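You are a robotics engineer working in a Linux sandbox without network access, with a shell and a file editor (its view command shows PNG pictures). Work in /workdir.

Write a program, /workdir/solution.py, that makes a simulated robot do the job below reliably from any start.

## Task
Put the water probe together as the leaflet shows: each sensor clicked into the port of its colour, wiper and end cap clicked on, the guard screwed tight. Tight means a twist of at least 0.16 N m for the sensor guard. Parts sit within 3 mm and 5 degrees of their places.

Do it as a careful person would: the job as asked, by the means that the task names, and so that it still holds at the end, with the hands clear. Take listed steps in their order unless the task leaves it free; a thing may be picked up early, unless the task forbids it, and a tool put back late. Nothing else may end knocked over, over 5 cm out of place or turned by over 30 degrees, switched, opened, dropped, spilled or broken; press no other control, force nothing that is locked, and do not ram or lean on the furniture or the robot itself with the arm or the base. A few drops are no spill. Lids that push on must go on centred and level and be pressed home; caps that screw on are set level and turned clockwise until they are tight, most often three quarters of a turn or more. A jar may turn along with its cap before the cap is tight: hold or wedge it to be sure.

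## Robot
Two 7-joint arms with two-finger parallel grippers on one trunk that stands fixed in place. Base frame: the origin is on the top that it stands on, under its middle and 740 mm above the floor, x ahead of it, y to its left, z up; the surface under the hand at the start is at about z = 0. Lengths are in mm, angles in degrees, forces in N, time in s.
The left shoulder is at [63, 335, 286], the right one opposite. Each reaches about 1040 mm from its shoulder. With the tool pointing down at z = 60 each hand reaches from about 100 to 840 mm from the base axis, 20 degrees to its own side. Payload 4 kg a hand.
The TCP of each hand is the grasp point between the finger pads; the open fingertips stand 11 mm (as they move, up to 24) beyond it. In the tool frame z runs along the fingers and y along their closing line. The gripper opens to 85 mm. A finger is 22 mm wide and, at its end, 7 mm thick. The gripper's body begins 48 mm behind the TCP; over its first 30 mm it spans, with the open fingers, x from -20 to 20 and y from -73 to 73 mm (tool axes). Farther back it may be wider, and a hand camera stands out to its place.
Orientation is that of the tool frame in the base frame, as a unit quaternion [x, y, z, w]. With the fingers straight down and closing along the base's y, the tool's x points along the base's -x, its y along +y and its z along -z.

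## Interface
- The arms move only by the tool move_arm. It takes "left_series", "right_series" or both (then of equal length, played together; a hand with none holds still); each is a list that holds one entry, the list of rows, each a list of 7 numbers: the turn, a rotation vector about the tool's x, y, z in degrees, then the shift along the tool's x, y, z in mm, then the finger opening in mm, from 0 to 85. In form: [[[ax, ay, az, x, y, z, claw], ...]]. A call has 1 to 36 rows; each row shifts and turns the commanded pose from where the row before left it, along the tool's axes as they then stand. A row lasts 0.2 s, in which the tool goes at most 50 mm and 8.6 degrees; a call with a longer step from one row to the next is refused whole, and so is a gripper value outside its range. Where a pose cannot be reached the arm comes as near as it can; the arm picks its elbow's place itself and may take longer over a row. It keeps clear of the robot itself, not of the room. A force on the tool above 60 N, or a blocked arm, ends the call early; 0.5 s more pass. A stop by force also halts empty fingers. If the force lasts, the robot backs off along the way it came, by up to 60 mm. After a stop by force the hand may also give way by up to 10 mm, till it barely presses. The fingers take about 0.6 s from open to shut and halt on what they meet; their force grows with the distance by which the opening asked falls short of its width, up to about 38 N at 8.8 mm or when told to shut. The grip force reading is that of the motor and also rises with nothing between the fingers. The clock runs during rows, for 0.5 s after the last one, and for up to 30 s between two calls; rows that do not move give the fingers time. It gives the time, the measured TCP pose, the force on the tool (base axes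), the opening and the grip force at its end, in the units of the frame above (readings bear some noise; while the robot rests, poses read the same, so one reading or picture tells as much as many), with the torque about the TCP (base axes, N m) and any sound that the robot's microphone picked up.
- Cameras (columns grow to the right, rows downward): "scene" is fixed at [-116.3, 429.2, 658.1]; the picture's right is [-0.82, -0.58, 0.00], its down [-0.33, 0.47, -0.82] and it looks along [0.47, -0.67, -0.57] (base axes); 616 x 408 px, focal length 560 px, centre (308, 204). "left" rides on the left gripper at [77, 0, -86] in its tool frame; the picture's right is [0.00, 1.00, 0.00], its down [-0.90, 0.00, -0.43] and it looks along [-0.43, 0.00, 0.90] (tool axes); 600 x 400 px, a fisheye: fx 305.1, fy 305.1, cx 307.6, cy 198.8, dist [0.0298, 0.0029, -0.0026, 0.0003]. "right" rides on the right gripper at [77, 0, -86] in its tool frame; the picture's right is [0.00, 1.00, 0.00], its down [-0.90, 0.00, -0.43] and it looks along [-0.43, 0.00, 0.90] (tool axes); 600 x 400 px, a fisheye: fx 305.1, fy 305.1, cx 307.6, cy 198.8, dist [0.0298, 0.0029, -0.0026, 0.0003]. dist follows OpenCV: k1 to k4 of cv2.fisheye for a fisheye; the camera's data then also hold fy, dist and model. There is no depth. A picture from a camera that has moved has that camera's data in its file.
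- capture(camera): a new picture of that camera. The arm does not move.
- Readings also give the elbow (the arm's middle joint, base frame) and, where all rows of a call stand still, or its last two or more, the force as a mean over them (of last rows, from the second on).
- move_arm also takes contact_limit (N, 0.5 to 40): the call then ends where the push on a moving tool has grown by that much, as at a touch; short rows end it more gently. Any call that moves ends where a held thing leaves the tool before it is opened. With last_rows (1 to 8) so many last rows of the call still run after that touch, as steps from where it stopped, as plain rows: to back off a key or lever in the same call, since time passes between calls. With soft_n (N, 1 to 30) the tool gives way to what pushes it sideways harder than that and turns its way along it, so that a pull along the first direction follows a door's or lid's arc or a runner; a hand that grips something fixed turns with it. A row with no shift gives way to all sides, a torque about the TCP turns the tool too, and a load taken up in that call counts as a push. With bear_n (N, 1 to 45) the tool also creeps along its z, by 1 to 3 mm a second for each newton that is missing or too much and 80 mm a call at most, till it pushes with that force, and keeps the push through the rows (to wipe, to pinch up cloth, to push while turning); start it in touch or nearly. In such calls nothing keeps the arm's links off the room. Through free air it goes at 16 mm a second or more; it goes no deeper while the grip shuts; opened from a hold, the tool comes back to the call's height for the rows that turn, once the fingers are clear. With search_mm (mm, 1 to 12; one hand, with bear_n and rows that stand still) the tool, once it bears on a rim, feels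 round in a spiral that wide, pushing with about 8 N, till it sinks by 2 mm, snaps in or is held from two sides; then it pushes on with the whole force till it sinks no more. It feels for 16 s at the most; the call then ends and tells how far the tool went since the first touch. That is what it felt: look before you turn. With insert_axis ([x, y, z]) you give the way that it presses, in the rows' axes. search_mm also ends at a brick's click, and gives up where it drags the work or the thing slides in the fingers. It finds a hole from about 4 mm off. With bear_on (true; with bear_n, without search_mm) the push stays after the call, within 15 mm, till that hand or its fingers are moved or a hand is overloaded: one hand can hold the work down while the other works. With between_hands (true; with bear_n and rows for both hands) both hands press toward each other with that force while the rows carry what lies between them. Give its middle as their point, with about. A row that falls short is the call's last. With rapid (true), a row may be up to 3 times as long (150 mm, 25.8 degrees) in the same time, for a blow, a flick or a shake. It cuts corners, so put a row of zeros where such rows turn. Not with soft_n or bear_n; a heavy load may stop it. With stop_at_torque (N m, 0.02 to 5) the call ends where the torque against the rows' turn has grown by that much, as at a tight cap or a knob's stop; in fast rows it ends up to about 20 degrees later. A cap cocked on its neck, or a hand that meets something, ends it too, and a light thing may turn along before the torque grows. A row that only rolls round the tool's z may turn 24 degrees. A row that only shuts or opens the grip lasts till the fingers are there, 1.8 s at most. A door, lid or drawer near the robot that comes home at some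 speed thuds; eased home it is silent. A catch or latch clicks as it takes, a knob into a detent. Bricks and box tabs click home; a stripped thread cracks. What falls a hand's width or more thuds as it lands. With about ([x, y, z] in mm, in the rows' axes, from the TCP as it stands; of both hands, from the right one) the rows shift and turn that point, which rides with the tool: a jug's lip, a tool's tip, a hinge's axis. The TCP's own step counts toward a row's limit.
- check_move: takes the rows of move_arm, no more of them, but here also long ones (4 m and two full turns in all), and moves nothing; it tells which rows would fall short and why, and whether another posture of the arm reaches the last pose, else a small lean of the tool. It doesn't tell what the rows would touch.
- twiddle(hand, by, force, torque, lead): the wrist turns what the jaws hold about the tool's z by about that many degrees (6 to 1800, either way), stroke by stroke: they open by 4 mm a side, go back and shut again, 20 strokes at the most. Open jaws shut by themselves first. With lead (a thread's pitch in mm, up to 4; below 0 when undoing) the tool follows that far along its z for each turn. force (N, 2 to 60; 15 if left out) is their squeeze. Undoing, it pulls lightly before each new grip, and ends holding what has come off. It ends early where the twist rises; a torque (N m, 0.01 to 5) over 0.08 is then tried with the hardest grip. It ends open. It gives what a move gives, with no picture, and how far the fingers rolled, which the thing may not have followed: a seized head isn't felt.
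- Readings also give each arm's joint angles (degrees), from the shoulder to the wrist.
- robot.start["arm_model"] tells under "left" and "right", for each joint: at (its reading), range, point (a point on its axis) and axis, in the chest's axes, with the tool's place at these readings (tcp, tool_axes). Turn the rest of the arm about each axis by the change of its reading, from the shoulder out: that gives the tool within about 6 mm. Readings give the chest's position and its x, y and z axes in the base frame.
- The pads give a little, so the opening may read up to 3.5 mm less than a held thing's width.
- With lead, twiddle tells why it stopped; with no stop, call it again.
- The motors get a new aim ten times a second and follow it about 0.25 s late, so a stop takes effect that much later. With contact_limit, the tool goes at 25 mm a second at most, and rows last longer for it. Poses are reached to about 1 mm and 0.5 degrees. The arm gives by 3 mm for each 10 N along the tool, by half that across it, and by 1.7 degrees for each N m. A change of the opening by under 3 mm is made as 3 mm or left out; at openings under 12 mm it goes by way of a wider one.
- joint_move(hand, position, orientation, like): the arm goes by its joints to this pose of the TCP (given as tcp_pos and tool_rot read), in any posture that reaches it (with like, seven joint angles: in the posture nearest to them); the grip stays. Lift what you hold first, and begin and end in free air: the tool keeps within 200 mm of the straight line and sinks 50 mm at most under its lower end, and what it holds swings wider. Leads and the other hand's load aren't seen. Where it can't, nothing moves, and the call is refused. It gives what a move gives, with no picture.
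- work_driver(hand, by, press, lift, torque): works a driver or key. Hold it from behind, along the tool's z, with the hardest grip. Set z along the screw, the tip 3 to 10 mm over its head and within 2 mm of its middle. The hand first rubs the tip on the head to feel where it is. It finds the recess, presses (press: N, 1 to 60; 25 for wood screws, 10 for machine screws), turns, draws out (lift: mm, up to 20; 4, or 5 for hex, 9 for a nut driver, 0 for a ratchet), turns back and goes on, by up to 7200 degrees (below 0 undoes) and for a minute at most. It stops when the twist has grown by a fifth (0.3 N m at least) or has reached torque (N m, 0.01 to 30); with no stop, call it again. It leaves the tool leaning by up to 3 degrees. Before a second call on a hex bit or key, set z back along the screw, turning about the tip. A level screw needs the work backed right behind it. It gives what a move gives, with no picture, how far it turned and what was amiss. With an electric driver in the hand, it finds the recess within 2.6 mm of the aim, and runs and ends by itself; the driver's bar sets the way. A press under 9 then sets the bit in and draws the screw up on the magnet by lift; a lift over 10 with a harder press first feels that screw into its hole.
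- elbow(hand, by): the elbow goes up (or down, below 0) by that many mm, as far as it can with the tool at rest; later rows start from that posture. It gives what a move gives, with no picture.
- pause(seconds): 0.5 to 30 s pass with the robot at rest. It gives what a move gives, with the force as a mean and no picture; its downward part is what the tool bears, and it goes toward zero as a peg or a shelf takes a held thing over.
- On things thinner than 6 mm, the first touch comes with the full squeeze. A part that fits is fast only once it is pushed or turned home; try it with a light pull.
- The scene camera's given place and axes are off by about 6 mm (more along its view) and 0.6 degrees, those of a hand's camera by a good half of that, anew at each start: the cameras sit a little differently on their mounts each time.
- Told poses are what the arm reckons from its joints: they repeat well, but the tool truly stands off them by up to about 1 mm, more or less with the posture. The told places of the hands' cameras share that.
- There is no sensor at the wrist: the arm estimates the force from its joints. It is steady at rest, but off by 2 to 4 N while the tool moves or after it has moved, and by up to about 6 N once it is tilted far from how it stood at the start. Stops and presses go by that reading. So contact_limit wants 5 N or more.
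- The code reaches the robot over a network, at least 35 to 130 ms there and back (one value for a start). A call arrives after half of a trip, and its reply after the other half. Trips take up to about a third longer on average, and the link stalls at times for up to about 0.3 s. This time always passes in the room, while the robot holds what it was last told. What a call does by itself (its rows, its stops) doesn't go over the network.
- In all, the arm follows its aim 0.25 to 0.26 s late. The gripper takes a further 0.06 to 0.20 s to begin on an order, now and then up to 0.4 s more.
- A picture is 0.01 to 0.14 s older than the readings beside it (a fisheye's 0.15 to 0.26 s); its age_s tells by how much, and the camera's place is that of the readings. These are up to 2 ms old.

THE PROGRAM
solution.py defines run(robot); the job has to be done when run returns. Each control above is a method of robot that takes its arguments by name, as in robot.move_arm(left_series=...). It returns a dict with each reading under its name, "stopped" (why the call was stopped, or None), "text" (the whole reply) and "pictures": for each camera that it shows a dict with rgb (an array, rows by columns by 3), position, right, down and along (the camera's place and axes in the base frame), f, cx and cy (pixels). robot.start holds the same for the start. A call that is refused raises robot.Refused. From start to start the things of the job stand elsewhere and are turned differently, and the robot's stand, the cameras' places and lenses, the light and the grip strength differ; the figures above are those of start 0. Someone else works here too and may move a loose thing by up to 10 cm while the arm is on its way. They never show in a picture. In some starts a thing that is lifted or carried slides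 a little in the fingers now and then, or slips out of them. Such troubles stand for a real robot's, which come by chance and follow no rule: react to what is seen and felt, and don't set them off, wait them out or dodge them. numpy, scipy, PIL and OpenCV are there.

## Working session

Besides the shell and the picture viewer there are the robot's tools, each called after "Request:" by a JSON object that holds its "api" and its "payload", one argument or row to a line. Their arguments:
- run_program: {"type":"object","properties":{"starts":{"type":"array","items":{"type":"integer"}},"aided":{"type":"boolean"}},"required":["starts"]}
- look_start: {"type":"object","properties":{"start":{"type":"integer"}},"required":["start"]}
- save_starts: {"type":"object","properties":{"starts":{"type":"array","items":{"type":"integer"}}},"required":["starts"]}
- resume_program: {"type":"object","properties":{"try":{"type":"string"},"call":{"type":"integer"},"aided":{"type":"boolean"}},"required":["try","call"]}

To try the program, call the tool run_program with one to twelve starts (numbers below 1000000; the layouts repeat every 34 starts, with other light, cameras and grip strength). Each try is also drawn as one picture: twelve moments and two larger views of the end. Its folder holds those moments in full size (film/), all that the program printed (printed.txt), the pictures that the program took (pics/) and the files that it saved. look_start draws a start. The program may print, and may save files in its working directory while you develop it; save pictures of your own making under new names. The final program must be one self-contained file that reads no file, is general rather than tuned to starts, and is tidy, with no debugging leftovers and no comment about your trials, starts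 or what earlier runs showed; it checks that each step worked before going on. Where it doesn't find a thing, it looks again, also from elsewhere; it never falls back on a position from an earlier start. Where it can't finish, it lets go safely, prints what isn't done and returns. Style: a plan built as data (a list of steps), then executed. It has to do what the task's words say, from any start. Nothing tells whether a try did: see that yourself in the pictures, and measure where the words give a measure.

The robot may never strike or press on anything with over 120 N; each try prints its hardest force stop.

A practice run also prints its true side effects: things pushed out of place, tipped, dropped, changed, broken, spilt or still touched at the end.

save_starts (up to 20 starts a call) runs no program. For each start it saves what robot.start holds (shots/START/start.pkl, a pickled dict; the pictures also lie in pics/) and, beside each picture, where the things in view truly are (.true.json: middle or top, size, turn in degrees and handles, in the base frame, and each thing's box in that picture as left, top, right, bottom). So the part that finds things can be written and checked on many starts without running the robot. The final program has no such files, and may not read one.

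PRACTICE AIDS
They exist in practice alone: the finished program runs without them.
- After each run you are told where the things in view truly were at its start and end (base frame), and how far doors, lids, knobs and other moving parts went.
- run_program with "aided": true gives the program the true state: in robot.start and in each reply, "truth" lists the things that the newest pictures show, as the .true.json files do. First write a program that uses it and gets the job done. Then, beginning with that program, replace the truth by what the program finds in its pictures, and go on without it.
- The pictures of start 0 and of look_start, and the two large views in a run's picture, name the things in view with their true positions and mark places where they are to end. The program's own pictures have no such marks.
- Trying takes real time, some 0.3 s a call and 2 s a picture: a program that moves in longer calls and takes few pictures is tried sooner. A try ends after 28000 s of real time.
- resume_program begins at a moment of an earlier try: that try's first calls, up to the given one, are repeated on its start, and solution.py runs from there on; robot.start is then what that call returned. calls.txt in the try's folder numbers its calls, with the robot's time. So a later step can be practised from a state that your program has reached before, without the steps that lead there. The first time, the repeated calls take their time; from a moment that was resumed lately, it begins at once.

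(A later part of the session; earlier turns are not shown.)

Request:
{"api": "run_program", "payload": {
  "starts": [34,56,57,58,59,60,61,62,63,64,65,66]
}}

```text
start 34: the program ran to its end; ended at 1377 s after 618 calls; force stops 0; side effects: none; picture: runs/047_start34/film.png
truly, at the start (base frame, mm): blue sensor middle [212.0, -20.0, 40.0], turned -90.0 degrees; red sensor middle [212.0, -110.0, 43.0], turned -90.0 degrees; yellow sensor middle [212.0, -65.0, 44.0], turned -90.0 degrees; green sensor middle [212.0, 25.0, 44.0], turned -90.0 degrees; wiper middle [254.0, 17.0, 16.0], turned -178.0 degrees; sensor guard middle [221.0, -260.0, 37.0], turned 149.0 degrees; end cap middle [334.0, -281.0, 17.0], turned 177.0 degrees; water probe leaflet middle [498.0, -81.0, 143.0], turned -89.0 degrees; probe body middle [272.0, -170.0, 46.0], turned -90.0 degrees; grey work board middle [287.0, -170.0, 11.0], turned -90.0 degrees
truly, at the end (base frame, mm): blue sensor middle [287.0, -158.0, 101.0], turned 82.0 degrees; red sensor middle [285.0, -182.0, 104.0], turned -79.0 degrees; yellow sensor middle [262.0, -156.0, 105.0], turned -110.0 degrees; green sensor middle [260.0, -181.0, 105.0], turned -94.0 degrees; wiper middle [274.0, -169.0, 113.0], turned 83.0 degrees; sensor guard middle [274.0, -169.0, 118.0], turned 110.0 degrees; end cap middle [274.0, -169.0, 168.0], turned 168.0 degrees
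Done: find the probe and its parts.
Setback, trying to click in the red and the blue sensor: the left arm was stopped: stopped (left hand): the held thing left the tool; the commanded pose is now the measured one.
Setback, trying to click in the red and the blue sensor: the part is not in the fingers.
Done: click in the red and the blue sensor.
Done: click in the green and the yellow sensor.
Setback, trying to click in the wiper: the right arm was stopped: stopped (right hand): the held thing left the tool; the commanded pose is now the measured one.
Setback, trying to click in the wiper: the part is not in the fingers.
Setback, trying to click in the wiper: the part is not in the fingers.
Done: click in the wiper.
Setback, trying to screw the guard tight: the left arm was stopped: stopped (left hand): the held thing left the tool; the commanded pose is now the measured one.
Done: screw the guard tight.
Done: click on the end cap.
Done: take the hands clear.
The probe is put together.

start 56: the program ran to its end; ended at 1670 s after 802 calls; force stops 0; side effects: none; picture: runs/047_start56/film.png
truly, at the start (base frame, mm): blue sensor middle [212.0, 380.0, 40.0], turned -90.0 degrees; red sensor middle [212.0, 290.0, 43.0], turned -90.0 degrees; yellow sensor middle [212.0, 335.0, 44.0], turned -90.0 degrees; green sensor middle [212.0, 425.0, 44.0], turned -90.0 degrees; wiper middle [302.0, 435.0, 16.0], turned 6.0 degrees; sensor guard middle [302.0, 318.0, 37.0], turned 177.0 degrees; end cap middle [346.0, 66.0, 17.0], turned -36.0 degrees; water probe leaflet middle [483.0, 261.0, 143.0], turned -88.0 degrees; probe body middle [272.0, 230.0, 46.0], turned -90.0 degrees; grey work board middle [287.0, 230.0, 11.0], turned -90.0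 degrees
truly, at the end (base frame, mm): blue sensor middle [285.0, 242.0, 101.0], turned -17.0 degrees; red sensor middle [284.0, 217.0, 104.0], turned -90.0 degrees; yellow sensor middle [260.0, 243.0, 105.0], turned -151.0 degrees; green sensor middle [259.0, 218.0, 105.0], turned -122.0 degrees; wiper middle [272.0, 230.0, 113.0], turned -95.0 degrees; sensor guard middle [272.0, 230.0, 118.0], turned -2.0 degrees; end cap middle [272.0, 230.0, 168.0], turned -105.0 degrees
Done: find the probe and its parts.
Done: click in the red and the blue sensor.
Done: click in the green and the yellow sensor.
Done: click in the wiper.
Setback, trying to screw the guard tight: the left arm was stopped: stopped (left hand): the held thing left the tool; the commanded pose is now the measured one.
Setback, trying to screw the guard tight: the left arm was stopped: stopped (left hand): the held thing left the tool; the commanded pose is now the measured one.
Setback, trying to screw the guard tight: the left arm was stopped: stopped (left hand): the held thing left the tool; the commanded pose is now the measured one.
Setback, trying to screw the guard tight: the guard is nowhere to be seen.
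Setback, trying to screw the guard tight: the guard is nowhere to be seen.
Setback, trying to screw the guard tight: the guard is shut in.
Done: screw the guard tight.
Setback, trying to click on the end cap: the left arm was stopped: stopped (left hand): the held thing left the tool; the commanded pose is now the measured one.
Done: click on the end cap.
Done: take the hands clear.
The probe is put together.

start 57: the program ran to its end; ended at 883 s after 427 calls; force stops 0; side effects: none; picture: runs/047_start57/film.png
truly, at the start (base frame, mm): blue sensor middle [212.0, 380.0, 40.0], turned -90.0 degrees; red sensor middle [212.0, 290.0, 43.0], turned -90.0 degrees; yellow sensor middle [212.0, 335.0, 44.0], turned -90.0 degrees; green sensor middle [212.0, 425.0, 44.0], turned -90.0 degrees; wiper middle [314.0, 441.0, 16.0], turned 137.0 degrees; sensor guard middle [260.0, 115.0, 37.0], turned 142.0 degrees; end cap middle [349.0, 69.0, 17.0], turned -169.0 degrees; water probe leaflet middle [502.0, 222.0, 143.0], turned -89.0 degrees; probe body middle [272.0, 230.0, 46.0], turned -90.0 degrees; grey work board middle [287.0, 230.0, 11.0], turned -90.0 degrees
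truly, at the end (base frame, mm): blue sensor middle [286.0, 243.0, 101.0], turned -24.0 degrees; red sensor middle [282.0, 218.0, 104.0], turned -98.0 degrees; yellow sensor middle [261.0, 246.0, 105.0], turned -143.0 degrees; green sensor middle [258.0, 221.0, 105.0], turned -128.0 degrees; wiper middle [272.0, 232.0, 113.0], turned 125.0 degrees; sensor guard middle [272.0, 232.0, 118.0], turned 59.0 degrees; end cap middle [272.0, 232.0, 168.0], turned -149.0 degrees
Done: find the probe and its parts.
Done: click in the red and the blue sensor.
Done: click in the green and the yellow sensor.
Done: click in the wiper.
Done: screw the guard tight.
Done: click on the end cap.
Done: take the hands clear.
The probe is put together.

start 58: the program ran to its end; ended at 786 s after 356 calls; force stops 0; side effects: none; picture: runs/047_start58/film.png
truly, at the start (base frame, mm): blue sensor middle [212.0, -20.0, 40.0], turned -90.0 degrees; red sensor middle [212.0, -110.0, 43.0], turned -90.0 degrees; yellow sensor middle [212.0, -65.0, 44.0], turned -90.0 degrees; green sensor middle [212.0, 25.0, 44.0], turned -90.0 degrees; wiper middle [243.0, -16.0, 16.0], turned 167.0 degrees; sensor guard middle [208.0, -301.0, 37.0], turned 149.0 degrees; end cap middle [349.0, -287.0, 17.0], turned 83.0 degrees; water probe leaflet middle [491.0, -157.0, 143.0], turned -92.0 degrees; probe body middle [272.0, -170.0, 46.0], turned -90.0 degrees
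truly, at the end (base frame, mm): blue sensor middle [286.0, -160.0, 101.0], turned -95.0 degrees; red sensor middle [283.0, -184.0, 104.0], turned -80.0 degrees; yellow sensor middle [261.0, -157.0, 105.0], turned -110.0 degrees; green sensor middle [258.0, -182.0, 105.0], turned -111.0 degrees; wiper middle [272.0, -171.0, 113.0], turned 80.0 degrees; sensor guard middle [272.0, -171.0, 118.0], turned -118.0 degrees; end cap middle [272.0, -171.0, 168.0], turned 47.0 degrees
Done: find the probe and its parts.
Done: click in the red and the blue sensor.
Done: click in the green and the yellow sensor.
Done: click in the wiper.
Done: screw the guard tight.
Done: click on the end cap.
Done: take the hands clear.
The probe is put together.

start 59: the program ran to its end; ended at 831 s after 418 calls; force stops 0; side effects: none; picture: runs/047_start59/film.png
truly, at the start (base frame, mm): blue sensor middle [212.0, 180.0, 40.0], turned -90.0 degrees; red sensor middle [212.0, 90.0, 43.0], turned -90.0 degrees; yellow sensor middle [212.0, 135.0, 44.0], turned -90.0 degrees; green sensor middle [212.0, 225.0, 44.0], turned -90.0 degrees; wiper middle [299.0, 152.0, 16.0], turned 98.0 degrees; sensor guard middle [224.0, -223.0, 35.0], turned -90.0 degrees; end cap middle [368.0, 48.0, 17.0], turned 143.0 degrees; water probe leaflet middle [501.0, 39.0, 143.0], turned -91.0 degrees; probe body middle [272.0, 30.0, 46.0], turned -90.0 degrees; grey work board middle [287.0, 30.0, 11.0], turned -90.0 degrees
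truly, at the end (base frame, mm): blue sensor middle [285.0, 43.0, 101.0], turned -89.0 degrees; red sensor middle [285.0, 18.0, 104.0], turned -105.0 degrees; yellow sensor middle [260.0, 42.0, 105.0], turned -89.0 degrees; green sensor middle [260.0, 17.0, 105.0], turned -165.0 degrees; wiper middle [272.0, 30.0, 113.0], turned -65.0 degrees; sensor guard middle [272.0, 30.0, 118.0], turned 136.0 degrees; end cap middle [272.0, 30.0, 168.0], turned 114.0 degrees
Done: find the probe and its parts.
Done: click in the red and the blue sensor.
Done: click in the green and the yellow sensor.
Done: click in the wiper.
Done: screw the guard tight.
Done: click on the end cap.
Done: take the hands clear.
The probe is put together.

start 60: the program ran to its end; ended at 819 s after 398 calls; force stops 0; side effects: none; picture: runs/047_start60/film.png
truly, at the start (base frame, mm): blue sensor middle [212.0, 380.0, 40.0], turned -90.0 degrees; red sensor middle [212.0, 290.0, 43.0], turned -90.0 degrees; yellow sensor middle [212.0, 335.0, 44.0], turned -90.0 degrees; green sensor middle [212.0, 425.0, 44.0], turned -90.0 degrees; wiper middle [311.0, 388.0, 16.0], turned -52.0 degrees; sensor guard middle [257.0, 118.0, 37.0], turned 110.0 degrees; end cap middle [352.0, 100.0, 17.0], turned -51.0 degrees; water probe leaflet middle [494.0, 185.0, 143.0], turned -89.0 degrees; probe body middle [272.0, 230.0, 46.0], turned -90.0 degrees; grey work board middle [287.0, 230.0, 11.0], turned -90.0 degrees
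truly, at the end (base frame, mm): blue sensor middle [288.0, 242.0, 101.0], turned -25.0 degrees; red sensor middle [283.0, 217.0, 104.0], turned -116.0 degrees; yellow sensor middle [263.0, 247.0, 105.0], turned -161.0 degrees; green sensor middle [258.0, 222.0, 105.0], turned -131.0 degrees; wiper middle [273.0, 232.0, 113.0], turned 76.0 degrees; sensor guard middle [273.0, 232.0, 118.0], turned 57.0 degrees; end cap middle [273.0, 232.0, 168.0], turned -16.0 degrees
Done: find the probe and its parts.
Done: click in the red and the blue sensor.
Done: click in the green and the yellow sensor.
Done: click in the wiper.
Done: screw the guard tight.
Done: click on the end cap.
Done: take the hands clear.
The probe is put together.

start 61: the program ran to its end; ended at 991 s after 467 calls; force stops 0; side effects: none; picture: runs/047_start61/film.png
truly, at the start (base frame, mm): blue sensor middle [212.0, 180.0, 40.0], turned -90.0 degrees; red sensor middle [212.0, 90.0, 43.0], turned -90.0 degrees; yellow sensor middle [212.0, 135.0, 44.0], turned -90.0 degrees; green sensor middle [212.0, 225.0, 44.0], turned -90.0 degrees; wiper middle [236.0, -33.0, 16.0], turned 91.0 degrees; sensor guard middle [367.0, -195.0, 37.0], turned -1.0 degrees; end cap middle [353.0, 40.0, 17.0], turned 89.0 degrees; water probe leaflet middle [494.0, 30.0, 143.0], turned -90.0 degrees; probe body middle [272.0, 30.0, 46.0], turned -90.0 degrees; grey work board middle [287.0, 30.0, 11.0], turned -90.0 degrees
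truly, at the end (base frame, mm): blue sensor middle [285.0, 43.0, 101.0], turned 176.0 degrees; red sensor middle [285.0, 18.0, 104.0], turned -104.0 degrees; yellow sensor middle [260.0, 43.0, 105.0], turned -91.0 degrees; green sensor middle [260.0, 18.0, 105.0], turned 89.0 degrees; wiper middle [273.0, 30.0, 113.0], turned 47.0 degrees; sensor guard middle [273.0, 30.0, 118.0], turned 66.0 degrees; end cap middle [273.0, 30.0, 168.0], turned 44.0 degrees
Done: find the probe and its parts.
Setback, trying to click in the red and the blue sensor: the right arm was stopped: stopped (right hand): the held thing left the tool; the commanded pose is now the measured one.
Done: click in the red and the blue sensor.
Done: click in the green and the yellow sensor.
Setback, trying to click in the wiper: the left arm was stopped: stopped (left hand): the held thing left the tool; the commanded pose is now the measured one.
Done: click in the wiper.
Done: screw the guard tight.
Done: click on the end cap.
Done: take the hands clear.
The probe is put together.

start 62: the program ran to its end; ended at 938 s after 447 calls; force stops 0; side effects: none; picture: runs/047_start62/film.png
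truly, at the start (base frame, mm): blue sensor middle [212.0, 380.0, 40.0], turned -90.0 degrees; red sensor middle [212.0, 290.0, 43.0], turned -90.0 degrees; yellow sensor middle [212.0, 335.0, 44.0], turned -90.0 degrees; green sensor middle [212.0, 425.0, 44.0], turned -90.0 degrees; wiper middle [263.0, 354.0, 16.0], turned -91.0 degrees; sensor guard middle [210.0, 84.0, 37.0], turned -170.0 degrees; end cap middle [343.0, 115.0, 17.0], turned -155.0 degrees; water probe leaflet middle [492.0, 230.0, 143.0], turned -93.0 degrees; probe body middle [272.0, 230.0, 46.0], turned -90.0 degrees; grey work board middle [287.0, 230.0, 11.0], turned -90.0 degrees
truly, at the end (base frame, mm): blue sensor middle [285.0, 244.0, 101.0], turned -21.0 degrees; red sensor middle [282.0, 219.0, 104.0], turned -97.0 degrees; yellow sensor middle [260.0, 246.0, 105.0], turned -141.0 degrees; green sensor middle [257.0, 221.0, 105.0], turned 129.0 degrees; wiper middle [271.0, 232.0, 113.0], turned 81.0 degrees; sensor guard middle [271.0, 232.0, 118.0], turned -73.0 degrees; end cap middle [271.0, 232.0, 168.0], turned -131.0 degrees
Done: find the probe and its parts.
Done: click in the red and the blue sensor.
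Done: click in the green and the yellow sensor.
Setback, trying to click in the wiper: the part is not in the fingers.
Done: click in the wiper.
Done: screw the guard tight.
Done: click on the end cap.
Done: take the hands clear.
The probe is put together.

start 63: the program ran to its end; ended at 839 s after 400 calls; force stops 0; side effects: none; picture: runs/047_start63/film.png
truly, at the start (base frame, mm): blue sensor middle [212.0, -20.0, 40.0], turned -90.0 degrees; red sensor middle [212.0, -110.0, 43.0], turned -90.0 degrees; yellow sensor middle [212.0, -65.0, 44.0], turned -90.0 degrees; green sensor middle [212.0, 25.0, 44.0], turned -90.0 degrees; wiper middle [198.0, 88.0, 8.0], turned -136.0 degrees; sensor guard middle [223.0, -303.0, 37.0], turned -172.0 degrees; end cap middle [363.0, -183.0, 17.0], turned 11.0 degrees; water probe leaflet middle [490.0, -182.0, 143.0], turned -90.0 degrees; probe body middle [272.0, -170.0, 46.0], turned -90.0 degrees; grey work board middle [287.0, -170.0, 11.0], turned -90.0 degrees
truly, at the end (base frame, mm): red sensor middle [279.0, -183.0, 104.0], turned -82.0 degrees; yellow sensor middle [257.0, -155.0, 105.0], turned -112.0 degrees; green sensor middle [254.0, -180.0, 105.0], turned -112.0 degrees; wiper middle [268.0, -169.0, 113.0], turned -96.0 degrees; sensor guard middle [268.0, -169.0, 118.0], turned 59.0 degrees; end cap middle [268.0, -169.0, 168.0], turned -12.0 degrees
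Done: find the probe and its parts.
Done: click in the red and the blue sensor.
Done: click in the green and the yellow sensor.
Done: click in the wiper.
Done: screw the guard tight.
Done: click on the end cap.
Done: take the hands clear.
The probe is put together.

start 64: the program ran to its end; ended at 855 s after 400 calls; force stops 0; side effects: none; picture: runs/047_start64/film.png
truly, at the start (base frame, mm): blue sensor middle [212.0, -20.0, 40.0], turned -90.0 degrees; red sensor middle [212.0, -110.0, 43.0], turned -90.0 degrees; yellow sensor middle [212.0, -65.0, 44.0], turned -90.0 degrees; green sensor middle [212.0, 25.0, 44.0], turned -90.0 degrees; wiper middle [359.0, 71.0, 12.0], turned 108.0 degrees; sensor guard middle [360.0, -401.0, 37.0], turned -90.0 degrees; end cap middle [325.0, -269.0, 17.0], turned -21.0 degrees; water probe leaflet middle [490.0, -116.0, 143.0], turned -86.0 degrees; probe body middle [272.0, -170.0, 46.0], turned -90.0 degrees; grey work board middle [287.0, -170.0, 11.0], turned -90.0 degrees
truly, at the end (base frame, mm): blue sensor middle [286.0, -157.0, 101.0], turned -92.0 degrees; red sensor middle [286.0, -182.0, 104.0], turned -76.0 degrees; green sensor middle [261.0, -181.0, 105.0], turned -107.0 degrees; wiper middle [274.0, -169.0, 113.0], turned 85.0 degrees; sensor guard middle [274.0, -169.0, 118.0], turned -139.0 degrees; end cap middle [274.0, -169.0, 168.0], turned -23.0 degrees
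Done: find the probe and its parts.
Done: click in the red and the blue sensor.
Done: click in the green and the yellow sensor.
Done: click in the wiper.
Done: screw the guard tight.
Done: click on the end cap.
Done: take the hands clear.
The probe is put together.

start 65: the program ran to its end; ended at 920 s after 424 calls; force stops 0; side effects: none; picture: runs/047_start65/film.png
truly, at the start (base frame, mm): blue sensor middle [212.0, 180.0, 40.0], turned -90.0 degrees; red sensor middle [212.0, 90.0, 43.0], turned -90.0 degrees; yellow sensor middle [212.0, 135.0, 44.0], turned -90.0 degrees; green sensor middle [212.0, 225.0, 44.0], turned -90.0 degrees; wiper middle [302.0, 268.0, 12.0], turned 118.0 degrees; sensor guard middle [206.0, -152.0, 37.0], turned 180.0 degrees; end cap middle [354.0, -173.0, 17.0], turned -23.0 degrees; water probe leaflet middle [489.0, -35.0, 143.0], turned -92.0 degrees; probe body middle [272.0, 30.0, 46.0], turned -90.0 degrees; grey work board middle [287.0, 30.0, 11.0], turned -90.0 degrees
truly, at the end (base frame, mm): blue sensor middle [285.0, 43.0, 101.0], turned -92.0 degrees; red sensor middle [284.0, 18.0, 104.0], turned -107.0 degrees; yellow sensor middle [260.0, 44.0, 105.0], turned -77.0 degrees; green sensor middle [259.0, 19.0, 105.0], turned -114.0 degrees; wiper middle [272.0, 31.0, 113.0], turned 57.0 degrees; sensor guard middle [272.0, 31.0, 118.0], turned -94.0 degrees; end cap middle [272.0, 31.0, 168.0], turned -55.0 degrees
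Done: find the probe and its parts.
Done: click in the red and the blue sensor.
Setback, trying to click in the green and the yellow sensor: the right arm was stopped: stopped (right hand): the held thing left the tool; the commanded pose is now the measured one.
Done: click in the green and the yellow sensor.
Done: click in the wiper.
Done: screw the guard tight.
Done: click on the end cap.
Done: take the hands clear.
The probe is put together.

start 66: the program ran to its end; ended at 1342 s after 602 calls; force stops 0; side effects: none; picture: runs/047_start66/film.png
truly, at the start (base frame, mm): blue sensor middle [212.0, -20.0, 40.0], turned -90.0 degrees; red sensor middle [212.0, -110.0, 43.0], turned -90.0 degrees; yellow sensor middle [212.0, -65.0, 44.0], turned -90.0 degrees; green sensor middle [212.0, 25.0, 44.0], turned -90.0 degrees; wiper middle [234.0, 67.0, 12.0], turned 89.0 degrees; sensor guard middle [231.0, -276.0, 37.0], turned 131.0 degrees; end cap middle [344.0, -281.0, 17.0], turned 23.0 degrees; water probe leaflet middle [498.0, -253.0, 143.0], turned -90.0 degrees; probe body middle [272.0, -170.0, 46.0], turned -90.0 degrees; grey work board middle [287.0, -170.0, 11.0], turned -90.0 degrees
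truly, at the end (base frame, mm): blue sensor middle [285.0, -160.0, 101.0], turned 160.0 degrees; red sensor middle [282.0, -184.0, 104.0], turned -101.0 degrees; yellow sensor middle [260.0, -156.0, 105.0], turned -113.0 degrees; green sensor middle [257.0, -181.0, 105.0], turned -97.0 degrees; wiper middle [271.0, -170.0, 113.0], turned 74.0 degrees; sensor guard middle [271.0, -170.0, 118.0], turned 106.0 degrees; end cap middle [271.0, -170.0, 168.0], turned 1.0 degrees
Done: find the probe and its parts.
Setback, trying to click in the red and the blue sensor: the part is not in the fingers.
Setback, trying to click in the red and the blue sensor: the left arm was stopped: stopped (left hand): the held thing left the tool; the commanded pose is now the measured one.
Setback, trying to click in the red and the blue sensor: the right arm was stopped: stopped (right hand): the held thing left the tool; the commanded pose is now the measured one.
Setback, trying to click in the red and the blue sensor: the left arm was stopped: stopped (left hand): the held thing left the tool; the commanded pose is now the measured one.
Done: click in the red and the blue sensor.
Done: click in the green and the yellow sensor.
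Done: click in the wiper.
Done: screw the guard tight.
Setback, trying to click on the end cap: the right arm was stopped: stopped (right hand): the held thing left the tool; the commanded pose is now the measured one.
Done: click on the end cap.
Done: take the hands clear.
The probe is put together.
```

```bash
cd /workdir && cp solution.py dev/final_047.py && rm -rf src_v3 && cp -r src src_v3 && md5sum solution.py && ls runs/047_start56 && cat runs/047_start56/printed.txt && grep -n -i "torque" runs/047_start56/calls.txt | tail -5; head -5 runs/047_start56/calls.txt
```

```text
471d89ab04d62eee251d3b69deed8e4b  solution.py
calls.txt
film
film.png
pics
printed.txt
solution.py
Done: find the probe and its parts.
Done: click in the red and the blue sensor.
Done: click in the green and the yellow sensor.
Done: click in the wiper.
Setback, trying to screw the guard tight: the left arm was stopped: stopped (left hand): the held thing left the tool; the commanded pose is now the measured one.
Setback, trying to screw the guard tight: the left arm was stopped: stopped (left hand): the held thing left the tool; the commanded pose is now the measured one.
Setback, trying to screw the guard tight: the left arm was stopped: stopped (left hand): the held thing left the tool; the commanded pose is now the measured one.
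Setback, trying to screw the guard tight: the guard is nowhere to be seen.
Setback, trying to screw the guard tight: the guard is nowhere to be seen.
Setback, trying to screw the guard tight: the guard is shut in.
Done: screw the guard tight.
Setback, trying to click on the end cap: the left arm was stopped: stopped (left hand): the held thing left the tool; the commanded pose is now the measured one.
Done: click on the end cap.
Done: take the hands clear.
The probe is put together.
1 0.1 s capture
2 0.3 s capture
3 0.4 s capture
4 4.7 s joint_move
5 8.5 s joint_move
```

View /workdir/runs/047_start56/film.png

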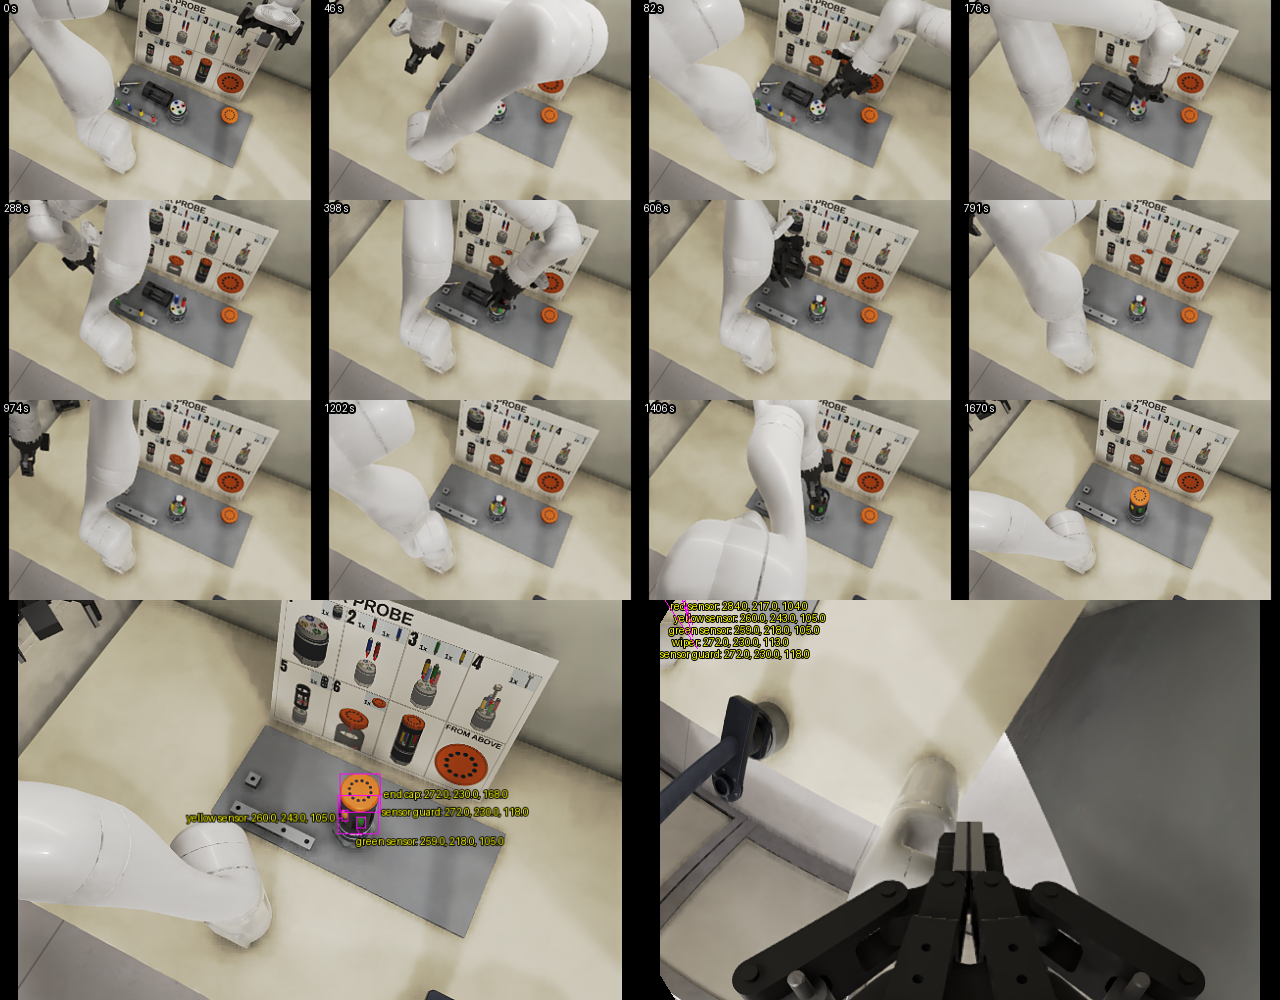

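View /workdir/runs/047_start63/film.png

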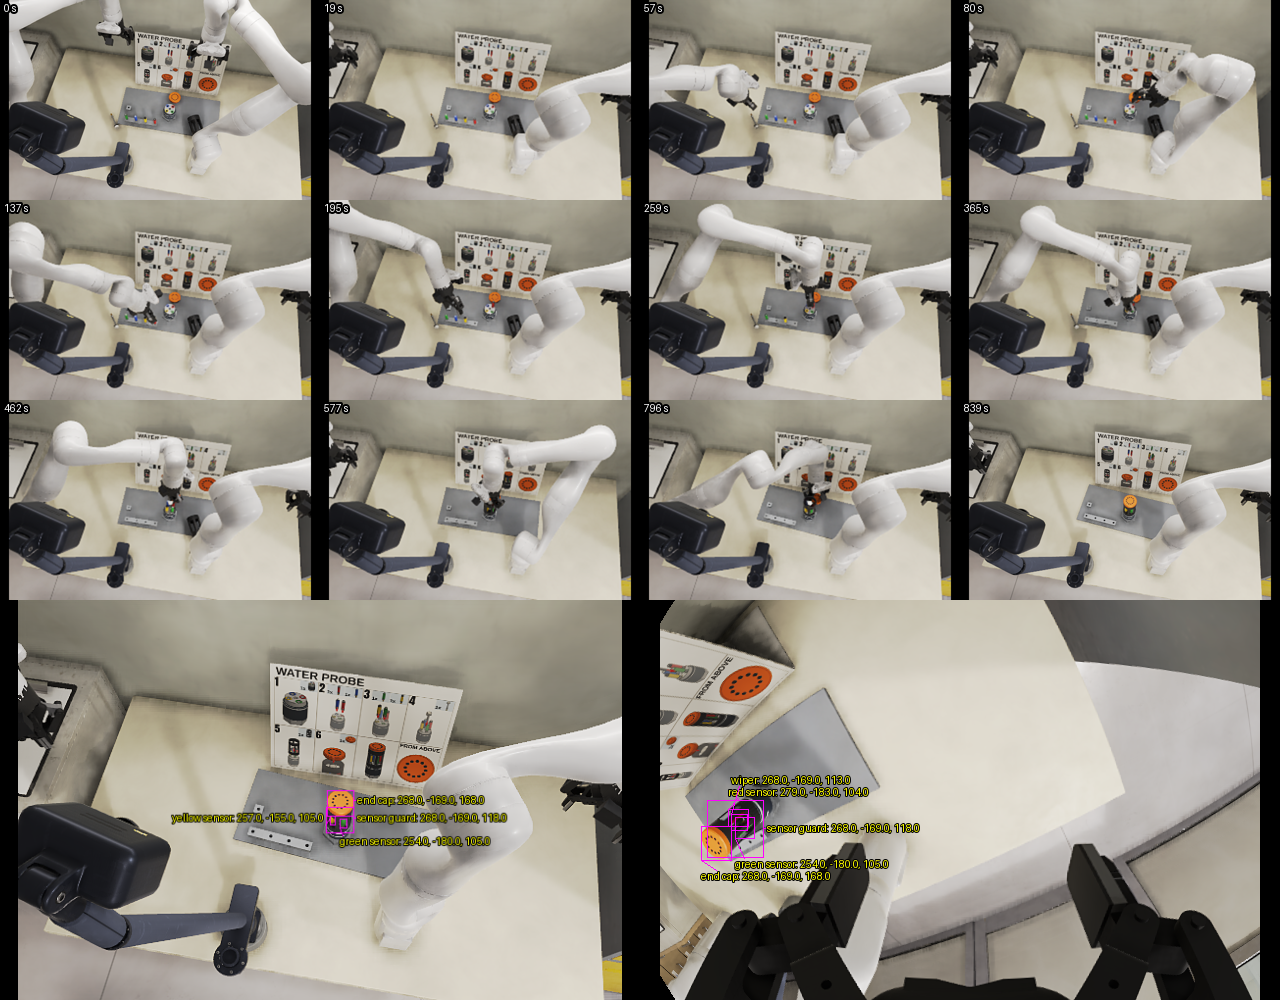

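View /workdir/runs/047_start64/film.png

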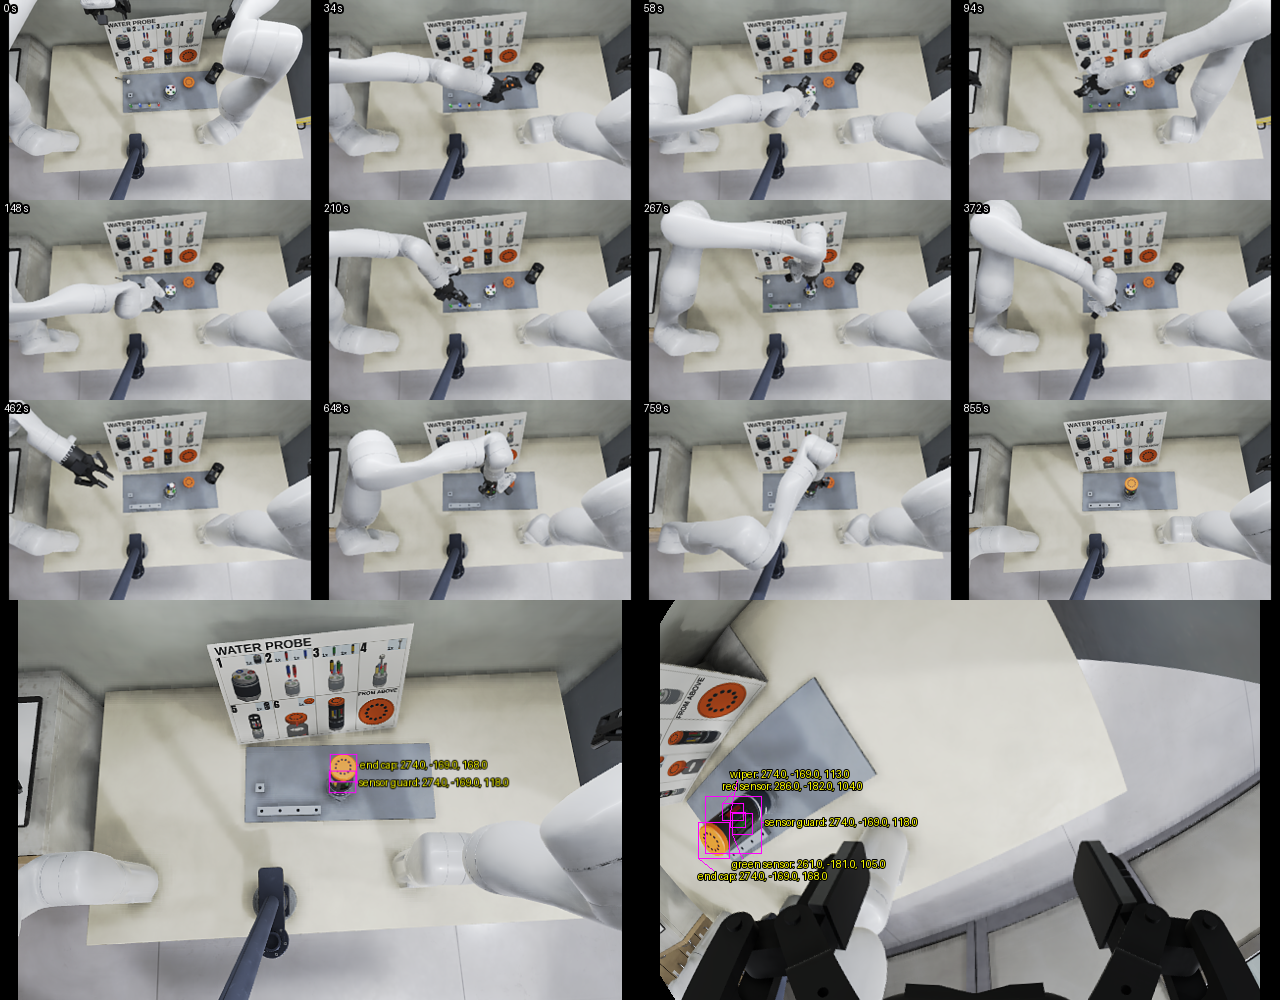

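```bash
cd /workdir && ls runs/047_start63/pics | wc -l; ls runs/047_start63/pics | tail -60 | tr '\n' ' '; echo; ls runs/047_start63/film; ls runs/047_start64/film; cat src/90_run.py
```

```text
158
237_left.json 237_left.png 242_right.json 242_right.png 246_right.json 246_right.png 248_right.json 248_right.png 256_right.json 256_right.png 258_right.json 258_right.png 280_left.json 280_left.png 286_left.json 286_left.png 290_left.json 290_left.png 298_left.json 298_left.png 300_left.json 300_left.png 309_left.json 309_left.png 311_left.json 311_left.png 313_left.json 313_left.png 327_right.json 327_right.png 330_right.json 330_right.png 333_right.json 333_right.png 338_right.json 338_right.png 348_right.json 348_right.png 352_right.json 352_right.png 355_right.json 355_right.png 395_right.json 395_right.png 398_right.json 398_right.png 401_right.json 401_right.png 405_right.json 405_right.png 411_left.json 411_left.png 418_left.json 418_left.png 420_left.json 420_left.png 429_left.json 429_left.png 431_left.json 431_left.png 
00_0s.png
01_19s.png
02_57s.png
03_80s.png
04_137s.png
05_195s.png
06_259s.png
07_365s.png
08_462s.png
09_577s.png
10_796s.png
11_839s.png
00_0s.png
01_34s.png
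02_58s.png
03_94s.png
04_148s.png
05_210s.png
06_267s.png
07_372s.png
08_462s.png
09_648s.png
10_759s.png
11_855s.png
# ---------------------------------------------------------------- the plan

ATTEMPTS = 8
TROUBLES = (Setback, ArithmeticError, LookupError, ValueError)
PLAN = [
    ("find the probe and its parts", survey, ()),
    ("click in the red and the blue sensor", click_both, (RED, BLUE)),
    ("click in the green and the yellow sensor", click_both, (GREEN, YELLOW)),
    ("click in the wiper", click_home, (WIPER,)),
    ("screw the guard tight", screw_on, (GUARD,)),
    ("click on the end cap", click_home, (CAP,)),
    ("take the hands clear", clear_hands, ()),
]


def carry_out(bench, name, action, arguments):
    """Try one step until it has worked, looking the bench over again after a setback. Tells whether it did."""
    for attempt in range(ATTEMPTS):
        try:
            note("STEP", name)  # DEV
            if attempt and arguments:
                bench.look_over()
            action(bench, *arguments)
            print(f"Done: {name}.")
            return True
        except TROUBLES as setback:
            print(f"Setback, trying to {name}: {setback}.")
            note("SETBACK", setback)  # DEV
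            note("TRACE", "" if isinstance(setback, Setback) else __import__("traceback").format_exc())  # DEV
            with suppress(*TROUBLES):
                back_off(bench)
    return False


def run(robot):
    bench = Bench(robot)
    for index, step in enumerate(PLAN):
        if not carry_out(bench, *step):
            print("Not done: " + "; ".join(name for name, _, _ in PLAN[index:]) + ".")
            return
    print("The probe is put together.")
```

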